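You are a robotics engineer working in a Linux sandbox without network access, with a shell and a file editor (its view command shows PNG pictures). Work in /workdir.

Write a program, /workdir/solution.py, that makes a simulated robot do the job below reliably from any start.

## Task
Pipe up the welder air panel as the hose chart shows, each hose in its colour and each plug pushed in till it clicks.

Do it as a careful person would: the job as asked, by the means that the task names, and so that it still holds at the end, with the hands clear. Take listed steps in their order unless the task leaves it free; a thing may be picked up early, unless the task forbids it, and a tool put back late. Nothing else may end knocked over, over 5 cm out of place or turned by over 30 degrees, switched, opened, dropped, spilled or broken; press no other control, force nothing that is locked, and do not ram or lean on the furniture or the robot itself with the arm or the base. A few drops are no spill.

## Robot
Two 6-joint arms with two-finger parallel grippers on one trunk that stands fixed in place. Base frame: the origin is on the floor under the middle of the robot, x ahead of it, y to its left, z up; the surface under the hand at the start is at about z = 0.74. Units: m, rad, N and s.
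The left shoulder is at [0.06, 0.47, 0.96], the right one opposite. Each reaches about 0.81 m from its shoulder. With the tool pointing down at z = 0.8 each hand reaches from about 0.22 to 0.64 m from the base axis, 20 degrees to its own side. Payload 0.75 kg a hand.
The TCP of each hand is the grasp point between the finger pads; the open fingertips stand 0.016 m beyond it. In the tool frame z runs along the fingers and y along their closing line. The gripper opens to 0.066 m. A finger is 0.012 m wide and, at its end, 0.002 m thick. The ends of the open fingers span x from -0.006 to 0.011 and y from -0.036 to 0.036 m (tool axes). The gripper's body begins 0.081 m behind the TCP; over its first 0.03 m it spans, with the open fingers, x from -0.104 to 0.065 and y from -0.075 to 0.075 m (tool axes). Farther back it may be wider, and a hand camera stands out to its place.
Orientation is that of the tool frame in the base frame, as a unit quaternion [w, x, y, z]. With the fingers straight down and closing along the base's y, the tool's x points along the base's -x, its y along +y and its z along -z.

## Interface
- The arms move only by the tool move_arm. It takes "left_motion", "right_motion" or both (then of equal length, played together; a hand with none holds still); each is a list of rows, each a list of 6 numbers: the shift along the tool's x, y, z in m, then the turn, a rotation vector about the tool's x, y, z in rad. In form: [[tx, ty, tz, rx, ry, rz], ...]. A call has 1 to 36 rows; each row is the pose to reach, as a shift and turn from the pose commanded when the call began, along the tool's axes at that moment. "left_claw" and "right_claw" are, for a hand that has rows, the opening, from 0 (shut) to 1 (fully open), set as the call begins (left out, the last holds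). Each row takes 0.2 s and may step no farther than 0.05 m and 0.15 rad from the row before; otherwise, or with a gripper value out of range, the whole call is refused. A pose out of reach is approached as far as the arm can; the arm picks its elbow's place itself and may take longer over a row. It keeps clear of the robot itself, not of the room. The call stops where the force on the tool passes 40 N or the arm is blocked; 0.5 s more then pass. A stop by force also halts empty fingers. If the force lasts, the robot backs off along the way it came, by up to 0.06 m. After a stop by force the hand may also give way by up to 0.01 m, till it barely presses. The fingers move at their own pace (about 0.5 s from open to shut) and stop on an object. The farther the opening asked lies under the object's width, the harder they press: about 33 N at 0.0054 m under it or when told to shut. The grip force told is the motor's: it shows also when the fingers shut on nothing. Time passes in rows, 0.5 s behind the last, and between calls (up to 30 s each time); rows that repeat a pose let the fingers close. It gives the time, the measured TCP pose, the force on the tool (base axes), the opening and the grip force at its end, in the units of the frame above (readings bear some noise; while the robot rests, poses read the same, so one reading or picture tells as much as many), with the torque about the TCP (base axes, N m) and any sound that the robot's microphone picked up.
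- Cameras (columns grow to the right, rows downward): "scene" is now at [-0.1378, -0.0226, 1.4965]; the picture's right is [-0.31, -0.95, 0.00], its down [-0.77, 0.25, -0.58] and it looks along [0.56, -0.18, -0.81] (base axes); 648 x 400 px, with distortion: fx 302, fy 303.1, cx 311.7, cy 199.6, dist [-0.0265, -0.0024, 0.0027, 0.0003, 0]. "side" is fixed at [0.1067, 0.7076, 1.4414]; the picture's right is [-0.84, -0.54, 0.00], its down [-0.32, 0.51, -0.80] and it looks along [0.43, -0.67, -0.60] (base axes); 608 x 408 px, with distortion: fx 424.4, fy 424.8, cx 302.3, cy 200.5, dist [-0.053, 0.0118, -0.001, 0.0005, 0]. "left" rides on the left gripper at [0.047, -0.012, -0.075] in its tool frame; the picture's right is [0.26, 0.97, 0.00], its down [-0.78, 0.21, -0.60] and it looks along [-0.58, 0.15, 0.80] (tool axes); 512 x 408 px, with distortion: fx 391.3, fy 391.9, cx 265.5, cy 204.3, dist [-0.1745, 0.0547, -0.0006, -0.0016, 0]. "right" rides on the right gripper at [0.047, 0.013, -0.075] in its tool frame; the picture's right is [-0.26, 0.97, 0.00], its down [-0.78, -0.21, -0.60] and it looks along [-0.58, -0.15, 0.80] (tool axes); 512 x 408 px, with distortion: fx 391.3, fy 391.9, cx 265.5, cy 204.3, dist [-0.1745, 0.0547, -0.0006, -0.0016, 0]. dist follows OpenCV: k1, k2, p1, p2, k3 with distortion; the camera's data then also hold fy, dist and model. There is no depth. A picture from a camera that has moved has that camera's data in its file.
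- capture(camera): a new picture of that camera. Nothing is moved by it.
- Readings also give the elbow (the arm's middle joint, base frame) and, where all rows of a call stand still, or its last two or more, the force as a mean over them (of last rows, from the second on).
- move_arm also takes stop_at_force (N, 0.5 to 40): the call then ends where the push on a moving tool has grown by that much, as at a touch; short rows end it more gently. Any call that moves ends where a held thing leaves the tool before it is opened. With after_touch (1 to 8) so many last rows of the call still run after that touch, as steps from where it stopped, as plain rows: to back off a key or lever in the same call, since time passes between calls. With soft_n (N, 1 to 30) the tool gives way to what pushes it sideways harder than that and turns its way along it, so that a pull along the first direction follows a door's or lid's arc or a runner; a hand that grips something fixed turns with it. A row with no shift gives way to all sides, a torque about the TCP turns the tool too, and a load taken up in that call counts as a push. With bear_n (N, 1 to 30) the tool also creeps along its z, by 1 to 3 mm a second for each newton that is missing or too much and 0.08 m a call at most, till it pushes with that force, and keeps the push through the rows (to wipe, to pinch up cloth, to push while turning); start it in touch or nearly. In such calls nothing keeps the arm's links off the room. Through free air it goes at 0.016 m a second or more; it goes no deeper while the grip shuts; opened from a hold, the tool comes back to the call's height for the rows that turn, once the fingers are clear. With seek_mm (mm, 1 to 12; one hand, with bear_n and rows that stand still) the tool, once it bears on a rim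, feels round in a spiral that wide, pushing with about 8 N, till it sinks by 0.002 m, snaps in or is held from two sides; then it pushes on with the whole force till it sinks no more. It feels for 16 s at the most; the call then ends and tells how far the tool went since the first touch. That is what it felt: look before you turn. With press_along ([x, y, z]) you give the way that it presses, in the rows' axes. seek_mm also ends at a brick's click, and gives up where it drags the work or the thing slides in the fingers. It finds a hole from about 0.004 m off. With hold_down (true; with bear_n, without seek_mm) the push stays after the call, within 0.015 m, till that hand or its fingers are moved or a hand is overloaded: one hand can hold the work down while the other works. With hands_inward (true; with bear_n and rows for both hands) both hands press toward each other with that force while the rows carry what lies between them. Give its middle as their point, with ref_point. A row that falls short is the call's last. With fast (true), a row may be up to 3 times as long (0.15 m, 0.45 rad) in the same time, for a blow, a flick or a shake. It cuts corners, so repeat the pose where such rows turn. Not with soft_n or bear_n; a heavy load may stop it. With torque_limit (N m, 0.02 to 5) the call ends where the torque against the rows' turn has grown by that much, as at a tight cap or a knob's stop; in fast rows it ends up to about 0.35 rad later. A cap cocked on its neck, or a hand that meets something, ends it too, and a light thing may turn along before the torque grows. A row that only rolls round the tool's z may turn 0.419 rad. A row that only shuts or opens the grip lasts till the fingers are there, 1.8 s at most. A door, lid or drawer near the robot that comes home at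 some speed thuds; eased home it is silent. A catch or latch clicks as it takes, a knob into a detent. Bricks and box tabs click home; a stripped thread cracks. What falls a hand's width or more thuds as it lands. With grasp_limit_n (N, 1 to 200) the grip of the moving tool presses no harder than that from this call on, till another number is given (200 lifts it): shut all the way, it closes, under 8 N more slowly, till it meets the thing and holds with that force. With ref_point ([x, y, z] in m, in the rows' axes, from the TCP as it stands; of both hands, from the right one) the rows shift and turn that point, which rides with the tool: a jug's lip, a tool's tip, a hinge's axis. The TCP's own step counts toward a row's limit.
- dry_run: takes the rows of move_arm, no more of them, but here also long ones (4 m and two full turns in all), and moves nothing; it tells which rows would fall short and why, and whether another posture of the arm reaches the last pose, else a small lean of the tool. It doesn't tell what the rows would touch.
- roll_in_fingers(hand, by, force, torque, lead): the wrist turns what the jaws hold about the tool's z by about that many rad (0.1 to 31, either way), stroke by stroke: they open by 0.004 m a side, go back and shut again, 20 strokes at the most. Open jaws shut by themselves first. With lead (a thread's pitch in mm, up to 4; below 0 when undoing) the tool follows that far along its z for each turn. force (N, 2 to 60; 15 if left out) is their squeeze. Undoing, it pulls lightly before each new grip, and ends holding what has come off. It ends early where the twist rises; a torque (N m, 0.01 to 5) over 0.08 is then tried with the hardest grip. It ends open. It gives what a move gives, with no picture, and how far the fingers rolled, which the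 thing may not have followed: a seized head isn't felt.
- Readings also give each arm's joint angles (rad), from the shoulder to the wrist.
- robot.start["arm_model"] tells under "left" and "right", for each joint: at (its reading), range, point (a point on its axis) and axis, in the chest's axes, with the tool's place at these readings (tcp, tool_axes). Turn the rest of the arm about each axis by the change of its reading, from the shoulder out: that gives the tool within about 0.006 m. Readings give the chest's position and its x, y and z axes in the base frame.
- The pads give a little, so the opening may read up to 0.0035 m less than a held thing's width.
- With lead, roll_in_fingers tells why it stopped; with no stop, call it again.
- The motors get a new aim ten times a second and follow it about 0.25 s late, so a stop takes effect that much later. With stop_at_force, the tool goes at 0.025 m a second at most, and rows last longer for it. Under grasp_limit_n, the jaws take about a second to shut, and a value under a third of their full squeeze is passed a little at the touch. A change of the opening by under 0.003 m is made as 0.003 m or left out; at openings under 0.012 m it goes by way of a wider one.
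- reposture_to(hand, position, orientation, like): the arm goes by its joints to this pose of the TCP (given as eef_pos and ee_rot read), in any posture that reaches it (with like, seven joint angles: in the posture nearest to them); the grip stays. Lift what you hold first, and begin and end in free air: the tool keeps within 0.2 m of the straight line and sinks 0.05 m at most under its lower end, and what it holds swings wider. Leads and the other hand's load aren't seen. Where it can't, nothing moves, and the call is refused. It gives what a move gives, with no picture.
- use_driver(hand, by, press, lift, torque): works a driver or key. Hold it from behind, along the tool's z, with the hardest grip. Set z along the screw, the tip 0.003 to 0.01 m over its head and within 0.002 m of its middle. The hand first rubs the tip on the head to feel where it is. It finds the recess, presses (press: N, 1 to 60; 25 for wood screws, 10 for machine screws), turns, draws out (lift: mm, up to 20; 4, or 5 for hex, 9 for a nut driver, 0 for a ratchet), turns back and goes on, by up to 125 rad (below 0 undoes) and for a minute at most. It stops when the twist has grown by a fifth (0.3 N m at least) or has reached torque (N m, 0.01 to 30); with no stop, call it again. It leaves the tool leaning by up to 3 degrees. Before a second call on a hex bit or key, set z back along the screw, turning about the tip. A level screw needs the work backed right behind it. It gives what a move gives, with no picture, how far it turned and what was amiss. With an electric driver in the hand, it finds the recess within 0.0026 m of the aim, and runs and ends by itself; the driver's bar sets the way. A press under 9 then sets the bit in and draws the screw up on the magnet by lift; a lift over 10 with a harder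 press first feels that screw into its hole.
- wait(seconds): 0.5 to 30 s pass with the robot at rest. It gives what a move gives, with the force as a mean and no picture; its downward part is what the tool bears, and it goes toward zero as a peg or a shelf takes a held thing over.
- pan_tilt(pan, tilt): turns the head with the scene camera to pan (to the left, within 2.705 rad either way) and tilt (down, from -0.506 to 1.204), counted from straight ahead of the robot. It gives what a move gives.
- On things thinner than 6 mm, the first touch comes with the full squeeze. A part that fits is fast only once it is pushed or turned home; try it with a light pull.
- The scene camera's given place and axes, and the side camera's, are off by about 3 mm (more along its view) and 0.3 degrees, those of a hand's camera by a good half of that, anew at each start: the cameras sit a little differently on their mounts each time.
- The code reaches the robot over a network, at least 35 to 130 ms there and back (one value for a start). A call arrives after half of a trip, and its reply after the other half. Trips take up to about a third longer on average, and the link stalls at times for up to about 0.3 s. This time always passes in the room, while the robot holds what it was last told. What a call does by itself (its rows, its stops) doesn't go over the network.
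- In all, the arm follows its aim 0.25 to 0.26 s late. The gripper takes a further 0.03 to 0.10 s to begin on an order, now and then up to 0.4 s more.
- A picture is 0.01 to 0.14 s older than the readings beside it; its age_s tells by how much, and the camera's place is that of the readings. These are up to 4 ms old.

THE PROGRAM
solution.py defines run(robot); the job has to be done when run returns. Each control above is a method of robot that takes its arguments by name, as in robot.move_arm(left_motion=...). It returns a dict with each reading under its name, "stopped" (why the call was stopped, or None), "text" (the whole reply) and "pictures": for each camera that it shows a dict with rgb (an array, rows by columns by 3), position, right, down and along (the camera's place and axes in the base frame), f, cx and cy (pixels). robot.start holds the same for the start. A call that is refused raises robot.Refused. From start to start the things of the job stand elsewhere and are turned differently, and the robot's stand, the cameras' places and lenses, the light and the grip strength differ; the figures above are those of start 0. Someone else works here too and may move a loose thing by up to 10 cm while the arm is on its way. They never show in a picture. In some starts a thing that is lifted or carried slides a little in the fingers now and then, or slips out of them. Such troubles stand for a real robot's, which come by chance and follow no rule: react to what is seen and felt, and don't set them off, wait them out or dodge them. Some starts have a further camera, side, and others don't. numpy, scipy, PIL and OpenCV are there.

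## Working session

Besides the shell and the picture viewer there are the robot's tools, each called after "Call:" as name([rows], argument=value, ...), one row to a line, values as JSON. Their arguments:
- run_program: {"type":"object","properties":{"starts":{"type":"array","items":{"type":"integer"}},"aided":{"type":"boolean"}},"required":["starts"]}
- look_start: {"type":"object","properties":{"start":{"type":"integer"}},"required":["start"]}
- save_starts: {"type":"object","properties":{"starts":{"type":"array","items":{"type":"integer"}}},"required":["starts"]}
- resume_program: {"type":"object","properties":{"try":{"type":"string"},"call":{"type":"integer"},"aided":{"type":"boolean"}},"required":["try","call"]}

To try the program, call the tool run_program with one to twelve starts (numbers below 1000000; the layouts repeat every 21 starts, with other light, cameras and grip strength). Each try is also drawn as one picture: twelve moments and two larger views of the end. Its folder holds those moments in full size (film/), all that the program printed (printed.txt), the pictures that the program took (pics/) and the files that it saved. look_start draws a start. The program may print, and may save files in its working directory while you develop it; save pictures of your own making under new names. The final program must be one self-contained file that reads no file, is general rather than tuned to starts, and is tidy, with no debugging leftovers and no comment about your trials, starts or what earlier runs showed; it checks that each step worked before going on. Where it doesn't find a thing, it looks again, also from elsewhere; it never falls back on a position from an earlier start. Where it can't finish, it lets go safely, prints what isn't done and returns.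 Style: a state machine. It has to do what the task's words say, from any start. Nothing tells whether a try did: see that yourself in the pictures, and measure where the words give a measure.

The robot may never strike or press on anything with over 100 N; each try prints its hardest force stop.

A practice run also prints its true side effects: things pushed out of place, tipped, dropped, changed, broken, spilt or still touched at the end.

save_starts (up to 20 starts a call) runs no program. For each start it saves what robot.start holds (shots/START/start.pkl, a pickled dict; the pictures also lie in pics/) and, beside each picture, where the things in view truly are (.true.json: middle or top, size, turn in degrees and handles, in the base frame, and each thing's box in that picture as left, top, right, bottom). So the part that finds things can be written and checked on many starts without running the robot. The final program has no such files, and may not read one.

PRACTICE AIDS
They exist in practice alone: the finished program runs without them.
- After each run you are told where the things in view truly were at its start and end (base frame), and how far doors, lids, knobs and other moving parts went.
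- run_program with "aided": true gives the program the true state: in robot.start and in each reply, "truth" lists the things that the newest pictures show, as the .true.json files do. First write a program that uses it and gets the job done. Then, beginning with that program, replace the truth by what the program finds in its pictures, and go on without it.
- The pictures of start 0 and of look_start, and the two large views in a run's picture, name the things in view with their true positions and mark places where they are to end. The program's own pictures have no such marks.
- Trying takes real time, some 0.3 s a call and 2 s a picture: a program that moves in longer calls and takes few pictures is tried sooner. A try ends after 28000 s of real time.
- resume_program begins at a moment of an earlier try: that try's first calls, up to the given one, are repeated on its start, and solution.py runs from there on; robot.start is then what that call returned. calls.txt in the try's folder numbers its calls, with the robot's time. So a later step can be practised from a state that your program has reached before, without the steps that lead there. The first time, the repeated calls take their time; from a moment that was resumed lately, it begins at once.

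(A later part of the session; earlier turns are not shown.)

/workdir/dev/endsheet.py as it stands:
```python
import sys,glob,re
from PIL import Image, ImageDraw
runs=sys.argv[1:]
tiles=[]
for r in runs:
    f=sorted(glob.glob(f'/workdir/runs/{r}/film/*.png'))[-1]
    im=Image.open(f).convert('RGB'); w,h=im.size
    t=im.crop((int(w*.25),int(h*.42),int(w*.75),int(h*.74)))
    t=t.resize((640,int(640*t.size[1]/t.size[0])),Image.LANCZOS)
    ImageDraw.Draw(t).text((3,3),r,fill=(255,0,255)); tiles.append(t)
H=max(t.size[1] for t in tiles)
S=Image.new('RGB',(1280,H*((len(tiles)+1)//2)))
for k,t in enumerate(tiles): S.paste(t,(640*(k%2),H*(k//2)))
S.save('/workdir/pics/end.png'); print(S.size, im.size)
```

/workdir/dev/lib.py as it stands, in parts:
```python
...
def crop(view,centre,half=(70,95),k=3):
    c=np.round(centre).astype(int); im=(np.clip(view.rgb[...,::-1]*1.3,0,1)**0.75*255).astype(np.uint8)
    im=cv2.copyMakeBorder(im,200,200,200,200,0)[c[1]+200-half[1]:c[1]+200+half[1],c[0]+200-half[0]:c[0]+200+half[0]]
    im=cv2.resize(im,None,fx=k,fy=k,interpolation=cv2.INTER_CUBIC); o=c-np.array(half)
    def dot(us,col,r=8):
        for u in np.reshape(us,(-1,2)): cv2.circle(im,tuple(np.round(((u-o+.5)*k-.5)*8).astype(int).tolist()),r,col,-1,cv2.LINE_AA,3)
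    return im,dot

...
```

Call:
run_program(starts=[206,207,208,209,210,212,213,215,217,218,219,226])

```text
start 206: the program ran to its end; ended at 1077 s after 850 calls; force stops 11, the hardest at 40 N; side effects: none; picture: runs/049_start206/film.png
truly, at the start (base frame, m): blue air hose middle [0.38, 0.124, 0.744]; blue hose plug middle [0.477, 0.172, 0.748], turned -65.0 degrees; blue hose plug middle [0.497, 0.129, 0.748], turned -65.0 degrees; red air hose middle [0.342, 0.255, 0.744]; red hose plug middle [0.455, 0.266, 0.748], turned -97.0 degrees; red hose plug middle [0.449, 0.218, 0.748], turned -97.0 degrees; yellow air hose middle [0.29, 0.068, 0.744]; yellow hose plug middle [0.403, 0.078, 0.748], turned -97.0 degrees; yellow hose plug middle [0.397, 0.031, 0.748], turned -97.0 degrees; black air hose middle [0.285, -0.107, 0.744]; black hose plug middle [0.398, -0.121, 0.748], turned -110.0 degrees; black hose plug middle [0.382, -0.166, 0.748], turned -109.0 degrees; green air hose middle [0.395, -0.012, 0.744]; green hose plug middle [0.501, 0.029, 0.748], turned -81.0 degrees; green hose plug middle [0.509, -0.018, 0.748], turned -81.0 degrees; yellow air hose middle [0.322, -0.336, 0.744]
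truly, at the end (base frame, m): blue air hose middle [0.433, 0.171, 0.783]; blue hose plug middle [0.539, 0.113, 0.79], turned 89.0 degrees; blue hose plug middle [0.538, 0.251, 0.79], turned 91.0 degrees; red air hose middle [0.429, 0.181, 0.774]; red hose plug middle [0.538, 0.209, 0.79], turned -90.0 degrees; red hose plug middle [0.538, 0.155, 0.79], turned -90.0 degrees; yellow air hose middle [0.435, -0.004, 0.772]; yellow hose plug middle [0.539, 0.071, 0.79], turned -89.0 degrees; yellow hose plug middle [0.538, -0.079, 0.79], turned -91.0 degrees; black air hose middle [0.433, -0.013, 0.776]; black hose plug middle [0.539, -0.037, 0.79], turned -91.0 degrees; black hose plug middle [0.539, 0.017, 0.79], turned -90.0 degrees; green air hose middle [0.437, -0.172, 0.785]; green hose plug middle [0.539, -0.122, 0.79], turned 91.0 degrees; green hose plug middle [0.539, -0.217, 0.79], turned 90.0 degrees; yellow air hose middle [0.431, -0.217, 0.774]

start 207: the program ran to its end; ended at 1077 s after 802 calls; force stops 4, the hardest at 40 N; side effects: none; picture: runs/049_start207/film.png
truly, at the start (base frame, m): blue air hose middle [0.325, 0.286, 0.744]; blue hose plug middle [0.436, 0.312, 0.748], turned -89.0 degrees; blue hose plug middle [0.437, 0.264, 0.748], turned -89.0 degrees; red air hose middle [0.295, 0.431, 0.744]; red hose plug middle [0.407, 0.41, 0.748], turned -113.0 degrees; red hose plug middle [0.388, 0.366, 0.748], turned -113.0 degrees; yellow air hose middle [0.315, 0.189, 0.744]; yellow hose plug middle [0.426, 0.212, 0.748], turned -91.0 degrees; yellow hose plug middle [0.425, 0.164, 0.748], turned -91.0 degrees; black air hose middle [0.296, -0.012, 0.744]; black hose plug middle [0.404, 0.023, 0.748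], turned -84.0 degrees; black hose plug middle [0.408, -0.024, 0.748], turned -84.0 degrees; green air hose middle [0.386, 0.008, 0.745]; green hose plug middle [0.487, 0.053, 0.748], turned -73.0 degrees; green hose plug middle [0.502, 0.007, 0.748], turned -72.0 degrees; yellow air hose middle [0.289, -0.239, 0.751]
truly, at the end (base frame, m): blue air hose middle [0.443, 0.331, 0.778]; blue hose plug middle [0.539, 0.263, 0.79], turned -91.0 degrees; blue hose plug middle [0.538, 0.4, 0.79], turned -88.0 degrees; red air hose middle [0.469, 0.383, 0.768]; red hose plug middle [0.539, 0.359, 0.79], turned -90.0 degrees; red hose plug middle [0.538, 0.306, 0.79], turned -91.0 degrees; yellow air hose middle [0.446, 0.145, 0.783]; yellow hose plug middle [0.539, 0.071, 0.79], turned -91.0 degrees; yellow hose plug middle [0.538, 0.221, 0.79], turned -89.0 degrees; black air hose middle [0.43, 0.14, 0.769]; black hose plug middle [0.539, 0.167, 0.79], turned -90.0 degrees; black hose plug middle [0.538, 0.113, 0.79], turned -90.0 degrees; green air hose middle [0.431, -0.024, 0.774]; green hose plug middle [0.539, -0.067, 0.79], turned 89.0 degrees; green hose plug middle [0.538, 0.029, 0.79], turned 90.0 degrees; yellow air hose middle [0.439, -0.067, 0.783]
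relay, green plug for port 11: the move was stopped: stopped in row 6 (right hand): the force on the tool passed its limit at 40 N (the readings are from after the stop); the commanded pose is now the measured one

start 208: the program ran to its end; ended at 1101 s after 858 calls; force stops 3, the hardest at 40 N; side effects: none; picture: runs/049_start208/film.png
truly, at the start (base frame, m): blue air hose middle [0.288, 0.278, 0.744]; blue hose plug middle [0.396, 0.316, 0.748], turned -83.0 degrees; blue hose plug middle [0.401, 0.268, 0.748], turned -83.0 degrees; red air hose middle [0.371, 0.433, 0.744]; red hose plug middle [0.483, 0.414, 0.748], turned -112.0 degrees; red hose plug middle [0.465, 0.37, 0.748], turned -112.0 degrees; yellow air hose middle [0.283, 0.205, 0.744]; yellow hose plug middle [0.395, 0.218, 0.748], turned -96.0 degrees; yellow hose plug middle [0.39, 0.17, 0.748], turned -96.0 degrees; black air hose middle [0.332, -0.041, 0.744]; black hose plug middle [0.424, 0.022, 0.748], turned -69.0 degrees; black hose plug middle [0.445, -0.022, 0.748], turned -69.0 degrees; green air hose middle [0.38, 0.114, 0.744]; green hose plug middle [0.477, 0.173, 0.748], turned -71.0 degrees; green hose plug middle [0.493, 0.127, 0.748], turned -71.0 degrees; yellow air hose middle [0.37, -0.179, 0.744]
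truly, at the end (base frame, m): blue air hose middle [0.442, 0.333, 0.778]; blue hose plug middle [0.538, 0.263, 0.79], turned -91.0 degrees; blue hose plug middle [0.538, 0.4, 0.79], turned -89.0 degrees; red air hose middle [0.429, 0.322, 0.777]; red hose plug middle [0.538, 0.359, 0.79], turned -90.0 degrees; red hose plug middle [0.538, 0.305, 0.79], turned -90.0 degrees; yellow air hose middle [0.447, 0.146, 0.782]; yellow hose plug middle [0.539, 0.071, 0.79], turned -91.0 degrees; yellow hose plug middle [0.538, 0.22, 0.79], turned -89.0 degrees; black air hose middle [0.43, 0.139, 0.769]; black hose plug middle [0.539, 0.167, 0.79], turned -90.0 degrees; black hose plug middle [0.538, 0.113, 0.79], turned -90.0 degrees; green air hose middle [0.436, -0.021, 0.781]; green hose plug middle [0.539, -0.067, 0.79], turned -92.0 degrees; green hose plug middle [0.538, 0.028, 0.79], turned -89.0 degrees; yellow air hose middle [0.432, -0.069, 0.774]

start 209: the program ran to its end; ended at 2014 s after 1361 calls; force stops 8, the hardest at 40 N; side effects: air pluga on the floor; air plugb on the floor; picture: runs/049_start209/film.png
truly, at the start (base frame, m): blue air hose middle [0.352, 0.183, 0.744]; blue hose plug middle [0.455, 0.227, 0.748], turned -77.0 degrees; blue hose plug middle [0.467, 0.183, 0.748], turned -81.0 degrees; red air hose middle [0.277, 0.243, 0.744]; red hose plug middle [0.369, 0.312, 0.748], turned -64.0 degrees; red hose plug middle [0.386, 0.267, 0.748], turned -64.0 degrees; yellow air hose middle [0.321, 0.11, 0.744]; yellow hose plug middle [0.431, 0.134, 0.748], turned -91.0 degrees; yellow hose plug middle [0.431, 0.086, 0.748], turned -91.0 degrees; black air hose middle [0.306, -0.129, 0.744]; black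 hose plug middle [0.41, -0.084, 0.748], turned -79.0 degrees; black hose plug middle [0.42, -0.131, 0.748], turned -79.0 degrees; green air hose middle [0.306, -0.005, 0.744]; green hose plug middle [0.415, 0.026, 0.748], turned -86.0 degrees; green hose plug middle [0.418, -0.022, 0.748], turned -86.0 degrees; yellow air hose middle [0.321, -0.277, 0.746]
truly, at the end (base frame, m): blue air hose middle [0.442, 0.233, 0.786]; blue hose plug middle [0.539, 0.301, 0.79], turned 90.0 degrees; blue hose plug middle [0.537, 0.163, 0.79], turned 89.0 degrees; red air hose middle [0.429, 0.231, 0.773]; red hose plug middle [0.539, 0.259, 0.79], turned -90.0 degrees; red hose plug middle [0.538, 0.205, 0.79], turned -90.0 degrees; yellow air hose middle [0.435, 0.046, 0.772]; yellow hose plug middle [0.539, 0.12, 0.79], turned -89.0 degrees; yellow hose plug middle [0.538, -0.029, 0.79], turned -91.0 degrees; black air hose middle [0.433, 0.044, 0.774]; black hose plug middle [0.538, 0.013, 0.79], turned -90.0 degrees; black hose plug middle [0.539, 0.066, 0.79], turned -88.0 degrees; green air hose middle [0.43, -0.119, 0.78]; green hose plug middle [0.538, -0.167, 0.79], turned 90.0 degrees; green hose plug middle [0.539, -0.071, 0.79], turned 91.0 degrees; yellow air hose middle [0.44, -0.167, 0.786]
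grasp, blue plug for port 4: the fingers closed to 6.8 mm
push, blue plug for port 4: the plug gives way in the fingers
seek, red plug for port 16: the plug was not found
seek, red plug for port 16: the plug was not found
seek, red plug for port 16: the plug was not found
seek, red plug for port 16: the plug was not found
seek, red plug for port 16: the plug was not found
seek, red plug for port 16: the plug was not found
seek, red plug for port 16: the plug was not found
seek, red plug for port 16: the plug was not found
seek, red plug for port 16: the plug was not found
seek, red plug for port 16: the plug was not found
seek, red plug for port 16: the plug was not found
seek, red plug for port 16: the plug was not found
seek, red plug for port 16: the plug was not found
seek, red plug for port 16: the plug was not found
seek, red plug for port 16: the plug was not found
seek, red plug for port 16: the plug was not found
seek, red plug for port 13: the plug was not found
Not done: the red plug for port 13 is not plugged in.
Not done: the red plug for port 16 is not plugged in.

start 210: the program ran to its end; ended at 1191 s after 872 calls; force stops 5, the hardest at 40 N; side effects: none; picture: runs/049_start210/film.png
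truly, at the start (base frame, m): blue air hose middle [0.273, 0.181, 0.744]; blue hose plug middle [0.351, 0.263, 0.748], turned -56.0 degrees; blue hose plug middle [0.378, 0.223, 0.748], turned -56.0 degrees; red air hose middle [0.315, 0.291, 0.744]; red hose plug middle [0.413, 0.341, 0.748], turned -70.0 degrees; red hose plug middle [0.43, 0.296, 0.748], turned -70.0 degrees; yellow air hose middle [0.285, 0.08, 0.744]; yellow hose plug middle [0.363, 0.162, 0.748], turned -56.0 degrees; yellow hose plug middle [0.39, 0.123, 0.748], turned -56.0 degrees; black air hose middle [0.383, -0.053, 0.744]; black hose plug middle [0.493, -0.024, 0.748], turned -87.0 degrees; black hose plug middle [0.495, -0.072, 0.748], turned -87.0 degrees; green air hose middle [0.356, 0.123, 0.753]; green hose plug middle [0.462, 0.094, 0.748], turned -113.0 degrees; green hose plug middle [0.443, 0.051, 0.748], turned -113.0 degrees; yellow air hose middle [0.395, -0.258, 0.744]
truly, at the end (base frame, m): blue air hose middle [0.442, 0.281, 0.786]; blue hose plug middle [0.538, 0.351, 0.79], turned 91.0 degrees; blue hose plug middle [0.539, 0.213, 0.79], turned 89.0 degrees; red air hose middle [0.43, 0.292, 0.772]; red hose plug middle [0.538, 0.309, 0.79], turned -91.0 degrees; red hose plug middle [0.538, 0.255, 0.79], turned -90.0 degrees; yellow air hose middle [0.448, 0.095, 0.778]; yellow hose plug middle [0.539, 0.021, 0.79], turned -90.0 degrees; yellow hose plug middle [0.538, 0.17, 0.79], turned -89.0 degrees; black air hose middle [0.435, 0.084, 0.773]; black hose plug middle [0.539, 0.063, 0.79], turned -91.0 degrees; black hose plug middle [0.539, 0.117, 0.79], turned -89.0 degrees; green air hose middle [0.442, -0.075, 0.785]; green hose plug middle [0.539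, -0.117, 0.79], turned -90.0 degrees; green hose plug middle [0.539, -0.021, 0.79], turned -89.0 degrees; yellow air hose middle [0.432, -0.117, 0.775]
grasp, green plug for port 9: the fingers closed to 0.0 mm
carry, yellow plug for port 5: the hand did not arrive

start 212: the program ran to its end; ended at 1144 s after 864 calls; force stops 12, the hardest at 40 N; side effects: none; picture: runs/049_start212/film.png
truly, at the start (base frame, m): blue air hose middle [0.383, 0.117, 0.744]; blue hose plug middle [0.49, 0.154, 0.748], turned -81.0 degrees; blue hose plug middle [0.497, 0.106, 0.748], turned -81.0 degrees; red air hose middle [0.369, 0.217, 0.744]; red hose plug middle [0.473, 0.261, 0.748], turned -79.0 degrees; red hose plug middle [0.482, 0.214, 0.748], turned -79.0 degrees; yellow air hose middle [0.317, 0.027, 0.744]; yellow hose plug middle [0.415, 0.084, 0.748], turned -72.0 degrees; yellow hose plug middle [0.429, 0.038, 0.748], turned -72.0 degrees; black air hose middle [0.292, -0.138, 0.746]; black hose plug middle [0.405, -0.128, 0.748], turned -95.0 degrees; black hose plug middle [0.401, -0.17, 0.748], turned -95.0 degrees; green air hose middle [0.401, -0.112, 0.744]; green hose plug middle [0.512, -0.089, 0.748], turned -90.0 degrees; green hose plug middle [0.511, -0.137, 0.748], turned -90.0 degrees; yellow air hose middle [0.316, -0.346, 0.744]
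truly, at the end (base frame, m): blue air hose middle [0.442, 0.18, 0.78]; blue hose plug middle [0.539, 0.113, 0.79], turned -91.0 degrees; blue hose plug middle [0.538, 0.25, 0.79], turned -89.0 degrees; red air hose middle [0.43, 0.181, 0.77]; red hose plug middle [0.539, 0.209, 0.79], turned -90.0 degrees; red hose plug middle [0.538, 0.155, 0.79], turned -90.0 degrees; yellow air hose middle [0.435, -0.004, 0.774]; yellow hose plug middle [0.539, 0.071, 0.79], turned -89.0 degrees; yellow hose plug middle [0.539, -0.079, 0.79], turned -91.0 degrees; black air hose middle [0.433, -0.007, 0.783]; black hose plug middle [0.539, 0.017, 0.79], turned 90.0 degrees; black hose plug middle [0.538, -0.037, 0.79], turned 89.0 degrees; green air hose middle [0.43, -0.167, 0.772]; green hose plug middle [0.538, -0.121, 0.79], turned -90.0 degrees; green hose plug middle [0.537, -0.217, 0.79], turned -91.0 degrees; yellow air hose middle [0.44, -0.214, 0.779]
insert, black plug for port 7: the plug did not find its hole
plan, black plug for port 7: there is no room for the fingers
plan, black plug for port 7: there is no room for the fingers

start 213: the program ran to its end; ended at 1281 s after 940 calls; force stops 11, the hardest at 40 N; side effects: none; picture: runs/049_start213/film.png
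truly, at the start (base frame, m): blue air hose middle [0.349, 0.272, 0.744]; blue hose plug middle [0.462, 0.258, 0.748], turned -109.0 degrees; blue hose plug middle [0.447, 0.213, 0.748], turned -109.0 degrees; red air hose middle [0.386, 0.437, 0.744]; red hose plug middle [0.496, 0.411, 0.748], turned -116.0 degrees; red hose plug middle [0.476, 0.368, 0.748], turned -116.0 degrees; yellow air hose middle [0.304, 0.117, 0.744]; yellow hose plug middle [0.41, 0.156, 0.748], turned -82.0 degrees; yellow hose plug middle [0.416, 0.109, 0.748], turned -82.0 degrees; black air hose middle [0.361, -0.022, 0.747]; black hose plug middle [0.473, -0.021, 0.748], turned -104.0 degrees; black hose plug middle [0.461, -0.068, 0.748], turned -104.0 degrees; green air hose middle [0.38, 0.101, 0.747]; green hose plug middle [0.49, 0.11, 0.748], turned -95.0 degrees; green hose plug middle [0.486, 0.062, 0.748], turned -95.0 degrees; yellow air hose middle [0.3, -0.203, 0.744]
truly, at the end (base frame, m): blue air hose middle [0.433, 0.283, 0.775]; blue hose plug middle [0.539, 0.351, 0.79], turned -89.0 degrees; blue hose plug middle [0.539, 0.213, 0.79], turned -89.0 degrees; red air hose middle [0.429, 0.276, 0.773]; red hose plug middle [0.538, 0.309, 0.79], turned -90.0 degrees; red hose plug middle [0.538, 0.255, 0.79], turned -90.0 degrees; yellow air hose middle [0.447, 0.095, 0.782]; yellow hose plug middle [0.538, 0.021, 0.79], turned -91.0 degrees; yellow hose plug middle [0.539, 0.171, 0.79], turned -89.0 degrees; black air hose middle [0.431, 0.085, 0.771]; black hose plug middle [0.537, 0.117, 0.79], turned -90.0 degrees; black hose plug middle [0.538, 0.063, 0.79], turned -90.0 degrees; green air hose middle [0.449, -0.095, 0.777]; green hose plug middle [0.539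, -0.117, 0.79], turned 88.0 degrees; green hose plug middle [0.538, -0.022, 0.79], turned 92.0 degrees; yellow air hose middle [0.433, -0.132, 0.783]
align, black plug for port 6: the plug sits badly in the fingers
grasp, blue plug for port 4: the fingers closed to 5.2 mm

start 215: the program ran to its end; ended at 1537 s after 1127 calls; force stops 2, the hardest at 40 N; side effects: none; picture: runs/049_start215/film.png
truly, at the start (base frame, m): blue air hose middle [0.304, 0.158, 0.744]; blue hose plug middle [0.415, 0.183, 0.748], turned -90.0 degrees; blue hose plug middle [0.415, 0.135, 0.748], turned -90.0 degrees; red air hose middle [0.314, 0.238, 0.744]; red hose plug middle [0.422, 0.275, 0.748], turned -84.0 degrees; red hose plug middle [0.427, 0.227, 0.748], turned -84.0 degrees; yellow air hose middle [0.287, 0.011, 0.744]; yellow hose plug middle [0.388, 0.061, 0.748], turned -76.0 degrees; yellow hose plug middle [0.399, 0.014, 0.748], turned -76.0 degrees; black air hose middle [0.318, -0.149, 0.744]; black hose plug middle [0.43, -0.134, 0.748], turned -95.0 degrees; black hose plug middle [0.426, -0.181, 0.748], turned -95.0 degrees; green air hose middle [0.398, -0.092, 0.744]; green hose plug middle [0.509, -0.067, 0.748], turned -89.0 degrees; green hose plug middle [0.509, -0.115, 0.748], turned -89.0 degrees; yellow air hose middle [0.381, -0.385, 0.748]
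truly, at the end (base frame, m): blue air hose middle [0.443, 0.181, 0.785]; blue hose plug middle [0.539, 0.25, 0.79], turned 91.0 degrees; blue hose plug middle [0.539, 0.113, 0.79], turned 89.0 degrees; red air hose middle [0.429, 0.182, 0.774]; red hose plug middle [0.539, 0.209, 0.79], turned -91.0 degrees; red hose plug middle [0.539, 0.155, 0.79], turned -90.0 degrees; yellow air hose middle [0.446, -0.004, 0.787]; yellow hose plug middle [0.538, 0.07, 0.79], turned 91.0 degrees; yellow hose plug middle [0.538, -0.078, 0.79], turned 88.0 degrees; black air hose middle [0.429, -0.01, 0.772]; black hose plug middle [0.538, 0.017, 0.79], turned -89.0 degrees; black hose plug middle [0.539, -0.037, 0.789], turned -90.0 degrees; green air hose middle [0.43, -0.167, 0.778]; green hose plug middle [0.537, -0.217, 0.79], turned 90.0 degrees; green hose plug middle [0.539, -0.121, 0.79], turned 90.0 degrees; yellow air hose middle [0.439, -0.217, 0.788]
plan, black plug for port 6: there is no room for the fingers
grasp, black plug for port 7: the fingers closed to 0.0 mm
grasp, yellow plug for port 10: the fingers closed to 0.0 mm
grasp, black plug for port 7: the fingers closed to 5.1 mm

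start 217: the program ran to its end; ended at 1261 s after 889 calls; force stops 4, the hardest at 40 N; side effects: none; picture: runs/049_start217/film.png
truly, at the start (base frame, m): blue air hose middle [0.273, 0.274, 0.744]; blue hose plug middle [0.373, 0.327, 0.748], turned -74.0 degrees; blue hose plug middle [0.386, 0.281, 0.748], turned -74.0 degrees; red air hose middle [0.383, 0.425, 0.744]; red hose plug middle [0.493, 0.401, 0.748], turned -114.0 degrees; red hose plug middle [0.474, 0.357, 0.748], turned -114.0 degrees; yellow air hose middle [0.401, 0.172, 0.744]; yellow hose plug middle [0.512, 0.197, 0.748], turned -90.0 degrees; yellow hose plug middle [0.512, 0.149, 0.748], turned -90.0 degrees; black air hose middle [0.363, -0.006, 0.744]; black hose plug middle [0.474, 0.016, 0.748], turned -91.0 degrees; black hose plug middle [0.473, -0.032, 0.748], turned -91.0 degrees; green air hose middle [0.315, 0.095, 0.744]; green hose plug middle [0.423, 0.128, 0.748], turned -85.0 degrees; green hose plug middle [0.427, 0.08, 0.748], turned -85.0 degrees; yellow air hose middle [0.333, -0.206, 0.744]
truly, at the end (base frame, m): blue air hose middle [0.442, 0.333, 0.778]; blue hose plug middle [0.539, 0.263, 0.79], turned -91.0 degrees; blue hose plug middle [0.537, 0.4, 0.79], turned -89.0 degrees; red air hose middle [0.429, 0.322, 0.777]; red hose plug middle [0.539, 0.359, 0.79], turned -89.0 degrees; red hose plug middle [0.538, 0.305, 0.79], turned -90.0 degrees; yellow air hose middle [0.435, 0.146, 0.774]; yellow hose plug middle [0.538, 0.221, 0.79], turned -89.0 degrees; yellow hose plug middle [0.539, 0.071, 0.79], turned -91.0 degrees; black air hose middle [0.432, 0.14, 0.777]; black hose plug middle [0.538, 0.113, 0.79],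 turned -91.0 degrees; black hose plug middle [0.538, 0.167, 0.79], turned -89.0 degrees; green air hose middle [0.43, -0.018, 0.775]; green hose plug middle [0.537, -0.067, 0.79], turned 90.0 degrees; green hose plug middle [0.539, 0.029, 0.79], turned 90.0 degrees; yellow air hose middle [0.44, -0.065, 0.782]
grasp, green plug for port 11: the fingers closed to 0.0 mm

start 218: the program ran to its end; ended at 1088 s after 767 calls; force stops 2, the hardest at 40 N; side effects: none; picture: runs/049_start218/film.png
truly, at the start (base frame, m): blue air hose middle [0.382, 0.161, 0.744]; blue hose plug middle [0.496, 0.162, 0.748], turned -102.0 degrees; blue hose plug middle [0.486, 0.115, 0.748], turned -102.0 degrees; red air hose middle [0.363, 0.281, 0.744]; red hose plug middle [0.467, 0.327, 0.748], turned -78.0 degrees; red hose plug middle [0.477, 0.28, 0.748], turned -78.0 degrees; yellow air hose middle [0.278, 0.004, 0.747]; yellow hose plug middle [0.382, 0.051, 0.749], turned -77.0 degrees; yellow hose plug middle [0.39, 0.004, 0.748], turned -79.0 degrees; black air hose middle [0.383, -0.116, 0.744]; black hose plug middle [0.496, -0.127, 0.748], turned -108.0 degrees; black hose plug middle [0.481, -0.172, 0.748], turned -108.0 degrees; green air hose middle [0.383, 0.006, 0.744]; green hose plug middle [0.497, 0.007, 0.748], turned -103.0 degrees; green hose plug middle [0.487, -0.04, 0.748], turned -102.0 degrees; yellow air hose middle [0.272, -0.395, 0.744]
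truly, at the end (base frame, m): blue air hose middle [0.443, 0.18, 0.781]; blue hose plug middle [0.539, 0.113, 0.79], turned -90.0 degrees; blue hose plug middle [0.539, 0.25, 0.79], turned -89.0 degrees; red air hose middle [0.431, 0.181, 0.77]; red hose plug middle [0.539, 0.209, 0.79], turned -91.0 degrees; red hose plug middle [0.539, 0.155, 0.79], turned -90.0 degrees; yellow air hose middle [0.446, -0.004, 0.783]; yellow hose plug middle [0.538, -0.079, 0.79], turned -92.0 degrees; yellow hose plug middle [0.539, 0.07, 0.79], turned -89.0 degrees; black air hose middle [0.43, -0.009, 0.768]; black hose plug middle [0.539, 0.017, 0.79], turned -90.0 degrees; black hose plug middle [0.538, -0.037, 0.789], turned -90.0 degrees; green air hose middle [0.431, -0.169, 0.771]; green hose plug middle [0.539, -0.121, 0.79], turned -90.0 degrees; green hose plug middle [0.539, -0.217, 0.79], turned -90.0 degrees; yellow air hose middle [0.441, -0.216, 0.778]

start 219: the program ran to its end; ended at 1496 s after 1067 calls; force stops 3, the hardest at 40 N; side effects: none; picture: runs/049_start219/film.png
truly, at the start (base frame, m): blue air hose middle [0.311, 0.125, 0.744]; blue hose plug middle [0.422, 0.153, 0.748], turned -88.0 degrees; blue hose plug middle [0.423, 0.105, 0.748], turned -88.0 degrees; red air hose middle [0.274, 0.29, 0.744]; red hose plug middle [0.387, 0.278, 0.748], turned -108.0 degrees; red hose plug middle [0.372, 0.233, 0.748], turned -108.0 degrees; yellow air hose middle [0.365, 0.009, 0.748]; yellow hose plug middle [0.461, 0.061, 0.748], turned -71.0 degrees; yellow hose plug middle [0.471, 0.043, 0.748], turned -66.0 degrees; black air hose middle [0.329, -0.082, 0.744]; black hose plug middle [0.436, -0.128, 0.748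], turned -125.0 degrees; black hose plug middle [0.398, -0.169, 0.748], turned -127.0 degrees; green air hose middle [0.338, 0.021, 0.753]; green hose plug middle [0.437, -0.02, 0.75], turned 77.0 degrees; green hose plug middle [0.426, -0.043, 0.749], turned 46.0 degrees; yellow air hose middle [0.38, -0.383, 0.744]
truly, at the end (base frame, m): blue air hose middle [0.441, 0.168, 0.783]; blue hose plug middle [0.538, 0.251, 0.79], turned -89.0 degrees; blue hose plug middle [0.538, 0.113, 0.79], turned -90.0 degrees; red air hose middle [0.434, 0.19, 0.79]; red hose plug middle [0.539, 0.209, 0.789], turned -90.0 degrees; red hose plug middle [0.539, 0.155, 0.789], turned -91.0 degrees; yellow air hose middle [0.446, -0.006, 0.787]; yellow hose plug middle [0.538, 0.07, 0.79], turned 91.0 degrees; yellow hose plug middle [0.539, -0.079, 0.79], turned 88.0 degrees; black air hose middle [0.43, -0.007, 0.771]; black hose plug middle [0.539, 0.017, 0.79], turned -90.0 degrees; black hose plug middle [0.539, -0.037, 0.789], turned -90.0 degrees; green air hose middle [0.431, -0.168, 0.775]; green hose plug middle [0.538, -0.217, 0.79], turned 89.0 degrees; green hose plug middle [0.539, -0.121, 0.79], turned 90.0 degrees; yellow air hose middle [0.439, -0.214, 0.783]
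align, blue plug for port 4: the plug sits badly in the fingers

start 226: the program ran to its end; ended at 1112 s after 816 calls; force stops 0; side effects: none; picture: runs/049_start226/film.png
truly, at the start (base frame, m): blue air hose middle [0.322, 0.262, 0.744]; blue hose plug middle [0.421, 0.314, 0.748], turned -71.0 degrees; blue hose plug middle [0.437, 0.269, 0.748], turned -71.0 degrees; red air hose middle [0.335, 0.497, 0.744]; red hose plug middle [0.445, 0.469, 0.748], turned -117.0 degrees; red hose plug middle [0.423, 0.426, 0.748], turned -117.0 degrees; yellow air hose middle [0.256, 0.207, 0.747]; yellow hose plug middle [0.36, 0.239, 0.75], turned 113.0 degrees; yellow hose plug middle [0.362, 0.214, 0.748], turned 88.0 degrees; black air hose middle [0.289, 0.01, 0.744]; black hose plug middle [0.402, 0.021, 0.748], turned -97.0 degrees; black hose plug middle [0.397, -0.027, 0.748], turned -97.0 degrees; green air hose middle [0.324, 0.095, 0.744]; green hose plug middle [0.431, 0.132, 0.748], turned -82.0 degrees; green hose plug middle [0.437, 0.085, 0.748], turned -84.0 degrees; yellow air hose middle [0.26, -0.209, 0.744]
truly, at the end (base frame, m): blue air hose middle [0.393, 0.334, 0.78]; blue hose plug middle [0.488, 0.263, 0.79], turned -91.0 degrees; blue hose plug middle [0.489, 0.401, 0.79], turned -90.0 degrees; red air hose middle [0.38, 0.333, 0.771]; red hose plug middle [0.488, 0.359, 0.79], turned -90.0 degrees; red hose plug middle [0.489, 0.305, 0.79], turned -90.0 degrees; yellow air hose middle [0.397, 0.145, 0.783]; yellow hose plug middle [0.489, 0.22, 0.79], turned 92.0 degrees; yellow hose plug middle [0.487, 0.071, 0.79], turned 88.0 degrees; black air hose middle [0.381, 0.144, 0.789]; black hose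 plug middle [0.488, 0.167, 0.791], turned 90.0 degrees; black hose plug middle [0.488, 0.113, 0.79], turned 89.0 degrees; green air hose middle [0.381, -0.018, 0.772]; green hose plug middle [0.488, 0.029, 0.79], turned -90.0 degrees; green hose plug middle [0.489, -0.067, 0.79], turned -90.0 degrees; yellow air hose middle [0.39, -0.065, 0.778]
grasp, blue plug for port 4: the fingers closed to 0.0 mm
```

```bash
cd /workdir; python dev/endsheet.py $(cd runs; ls -d 049_*); ls runs/049_start209 runs/049_start209/film; ls runs/049_start209/pics | wc -l; head -c 1500 runs/049_start209/calls.txt; cat dev/span.py
```

```text
(1280, 1536) (640, 400)
runs/049_start209:
calls.txt
film
film.png
pics
printed.txt
solution.py

runs/049_start209/film:
00_0s.png
01_59s.png
02_143s.png
03_229s.png
04_450s.png
05_697s.png
06_945s.png
07_1135s.png
08_1471s.png
09_1666s.png
10_1906s.png
11_2014s.png
784
1 2.0 s reposture_to
2 3.7 s reposture_to
3 4.9 s pan_tilt
4 5.1 s capture
5 6.7 s move_arm
6 6.8 s capture
7 11.4 s move_arm
8 11.4 s capture
9 16.2 s move_arm
10 16.3 s capture
11 23.8 s move_arm
12 25.8 s move_arm
13 25.9 s capture
14 29.3 s move_arm
15 29.3 s capture
16 34.8 s move_arm
17 34.9 s capture
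18 44.9 s move_arm
19 46.3 s move_arm
20 46.3 s capture
21 53.6 s move_arm
22 53.6 s capture
23 55.1 s move_arm
24 55.9 s move_arm
25 56.7 s move_arm
26 57.5 s move_arm
27 58.3 s move_arm
28 59.1 s move_arm
29 59.9 s move_arm
30 60.6 s move_arm
31 61.8 s move_arm
32 66.0 s move_arm
33 70.2 s move_arm
34 71.8 s move_arm
35 73.6 s move_arm
36 75.1 s move_arm
37 75.2 s capture
38 81.8 s move_arm
39 81.9 s capture
40 89.2 s move_arm
41 89.3 s capture
42 95.4 s move_arm
43 95.5 s capture
44 96.9 s move_arm
45 97.7 s move_arm
46 98.5 s move_arm
47 99.3 s move_arm
48 100.2 s move_arm
49 100.9 s move_arm
50 101.7 s move_arm
51 102.5 s move_arm
52 103.7 s move_arm
53 107.1 s move_arm
54 111.3 s move_arm
55 112.9 s move_arm
56 114.7 s move_arm
57 115.7 s move_arm
58 115.8 s capture
59 121.2 s move_arm
60 121.3 s capture
61 124.1 s move_arm
62 124.2 s capture
63 130.0 s move_arm
64 130.1 s capture
65 133.1 s move_arm
66 133.2 s capture
67 138.2 s move_arm
68 138.3 s capture
69 143.2 s move_arm
70 143.2 s capture
71 145.9 s move_arm
72 145.9 s capture
73 151.4 s move_arm
74 151.4 s capture
75 156.5 s move_arm
76 156.6 s capture
77 158.0 s move_arm
78 158.8 s move_arm
79 159.6 s move_aimport glob,json,sys
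from PIL import Image, ImageDraw
def key(f): return int(f.split('/')[-1].split('_')[0])
run,t0,t1,step=sys.argv[1],float(sys.argv[2]),float(sys.argv[3]),int(sys.argv[4])
fs=[f for f in sorted(glob.glob(f'/workdir/runs/{run}/pics/*.png'),key=key) if key(f)>0]
caps=[l.split() for l in open(f'/workdir/runs/{run}/calls.txt') if 'capture' in l]
sel=[(f,c) for f,c in zip(fs,caps) if t0<=float(c[1])<=t1][::step]
W,H,C=213,170,6
if len(sel)<=16: W,H,C=320,255,4
S=Image.new('RGB',(W*C,H*((len(sel)+C-1)//C)))
for k,(f,c) in enumerate(sel):
    im=Image.open(f).convert('RGB').resize((W,H),Image.LANCZOS)
    ImageDraw.Draw(im).text((3,3),f"#{c[0]} {c[1]}s {f.split('_')[-1][0]}",fill=(255,0,255)); S.paste(im,(W*(k%C),H*(k//C)))
S.save('/workdir/pics/a.png'); print(len(sel))
```

View /workdir/pics/end.png

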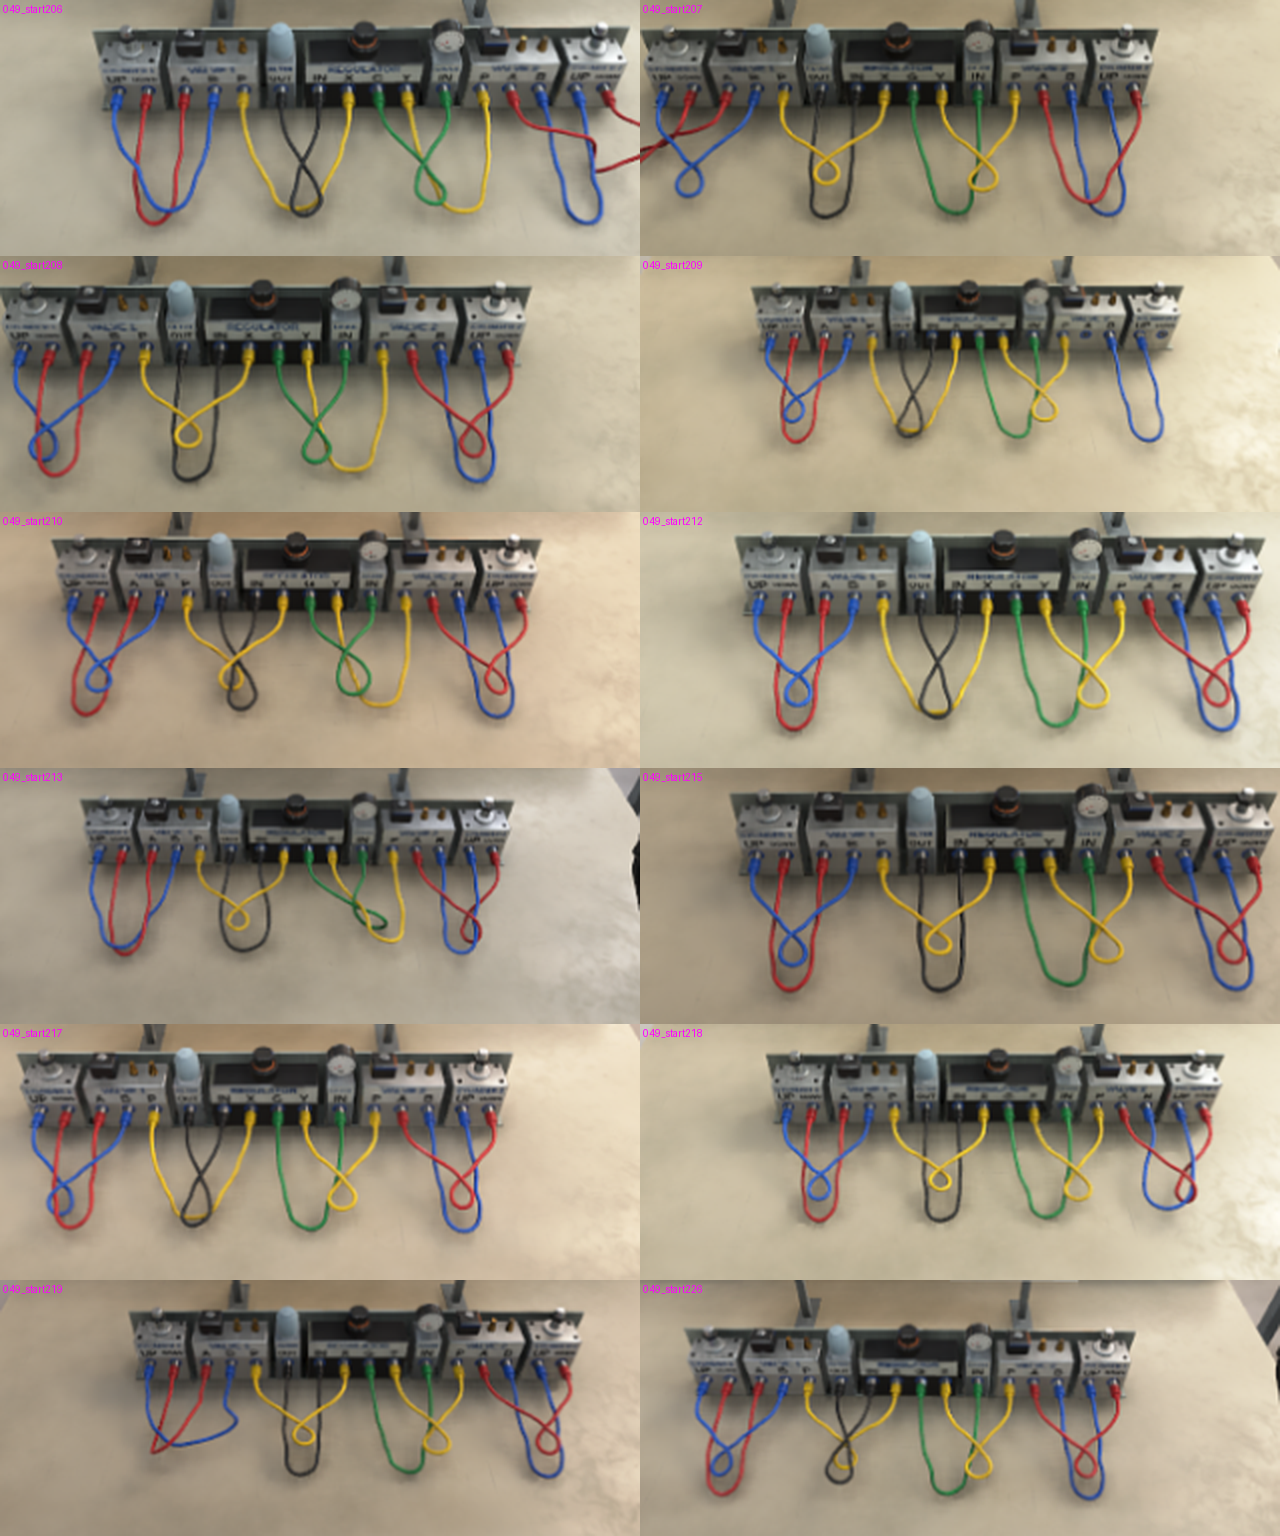

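View /workdir/runs/049_start209/film.png

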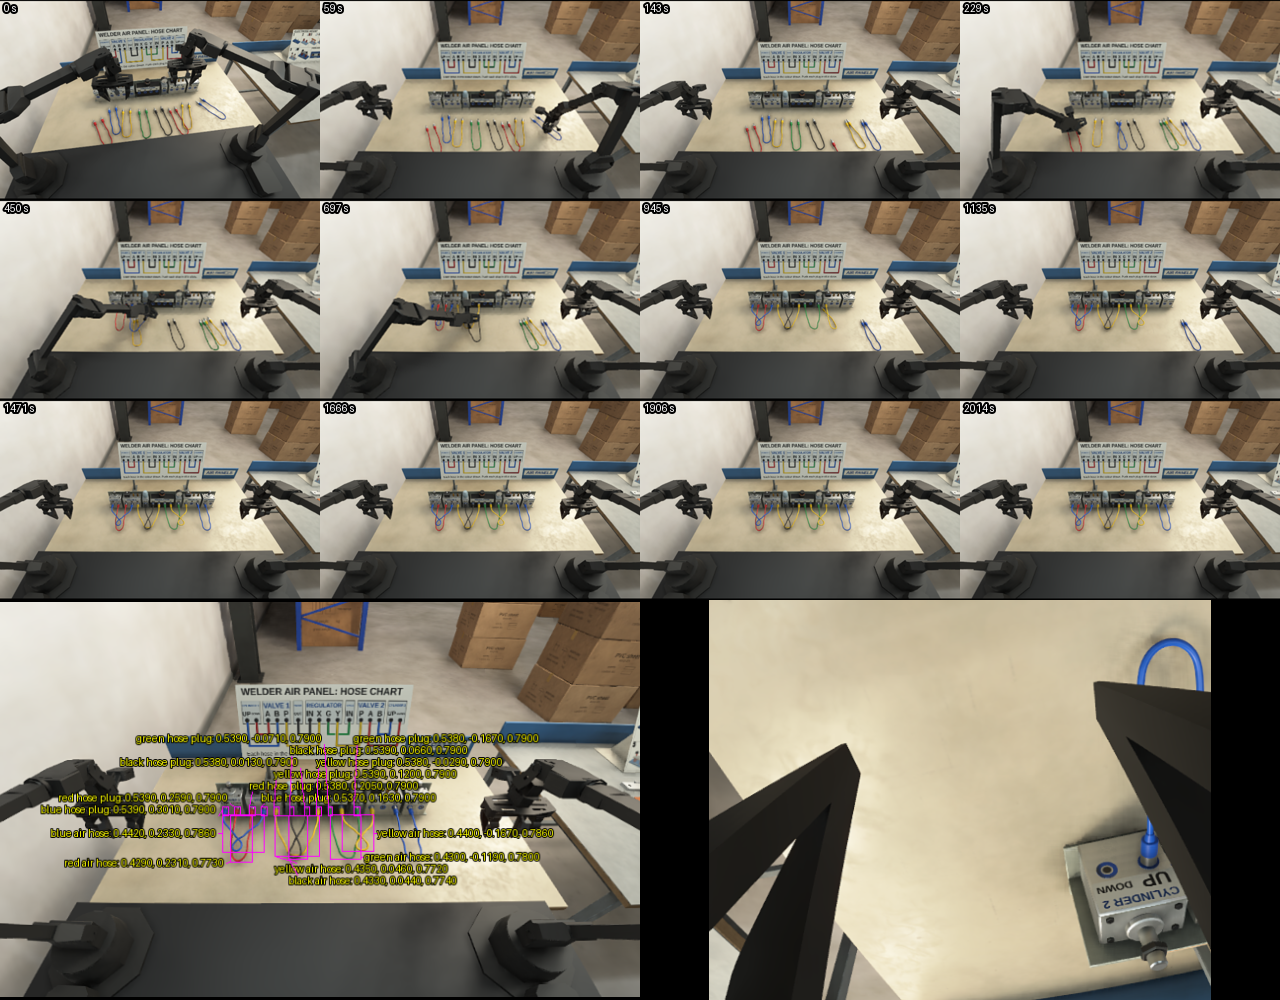

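```bash
cd /workdir; python dev/span.py 049_start209 0 160 1; python - <<'P'
from PIL import Image
fs=['00_0s','01_59s','02_143s','03_229s']
ims=[Image.open(f'/workdir/runs/049_start209/film/{f}.png').convert('RGB') for f in fs]
print(ims[0].size)
S=Image.new('RGB',(1280,800))
for k,im in enumerate(ims):
    w,h=im.size
    S.paste(im.crop((w*0.25,h*0.4,w*0.85,h*0.9)).resize((640,400),Image.LANCZOS),(640*(k%2),400*(k//2)))
S.save('/workdir/pics/b.png')
P
```

```text
23
(640, 400)
```

View /workdir/pics/a.png

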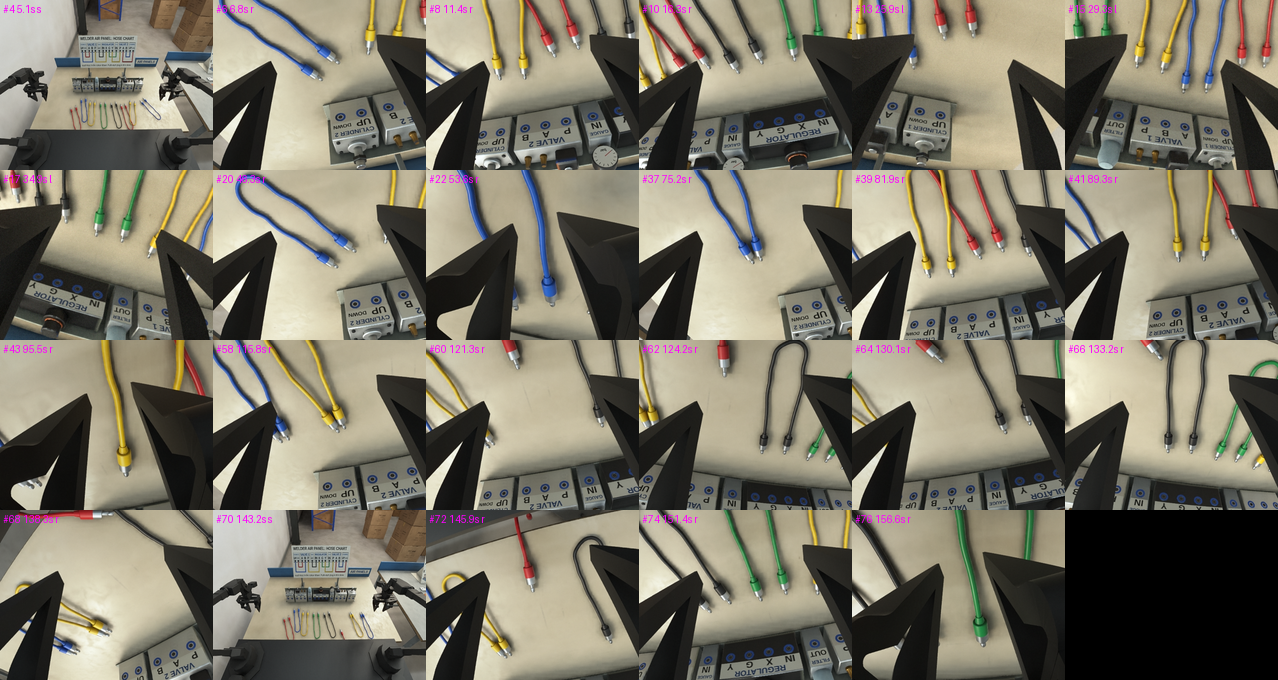

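View /workdir/pics/b.png

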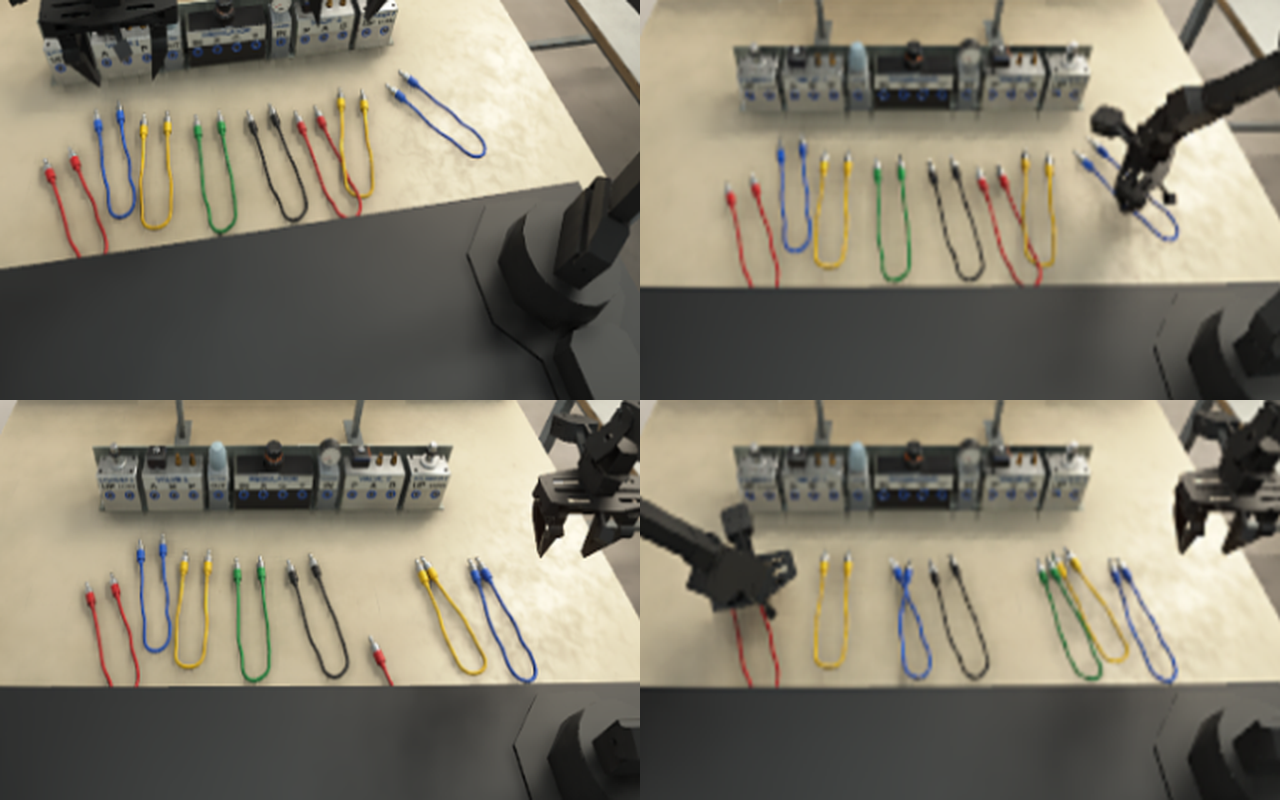

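```bash
cd /workdir; ls runs/049_start209/pics | sort -n | head -52 | tr '\n' ' '; python - <<'P'
from PIL import Image
import glob
def key(f): return int(f.split('/')[-1].split('_')[0])
fs=[f for f in sorted(glob.glob('/workdir/runs/049_start209/pics/*.png'),key=key) if key(f)>0]
S=Image.new('RGB',(1536,816))
im=Image.open(fs[0]).convert('RGB'); S.paste(im.crop((330,220,440,308)).resize((512,408),Image.BICUBIC),(0,0))
for k,i in enumerate([10,14,18,19,20]):
    im=Image.open(fs[i]).convert('RGB')
    if im.size[0]>520: im=im.crop((300,200,480,344))
    S.paste(im.resize((512,408),Image.BICUBIC),(512*((k+1)%3),408*((k+1)//3)))
S.save('/workdir/pics/b.png')
P
```

```text
000_left.json 000_left.png 000_right.json 000_right.png 000_scene.json 000_scene.png 000_side.json 000_side.png 004_scene.json 004_scene.png 006_right.json 006_right.png 009_right.json 009_right.png 011_right.json 011_right.png 015_left.json 015_left.png 018_left.json 018_left.png 021_left.json 021_left.png 025_right.json 025_right.png 028_right.json 028_right.png 046_right.json 046_right.png 049_right.json 049_right.png 052_right.json 052_right.png 055_right.json 055_right.png 073_right.json 073_right.png 076_right.json 076_right.png 078_right.json 078_right.png 081_right.json 081_right.png 083_right.json 083_right.png 086_right.json 086_right.png 088_scene.json 088_scene.png 090_right.json 090_right.png 093_right.json 093_right.png 
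```

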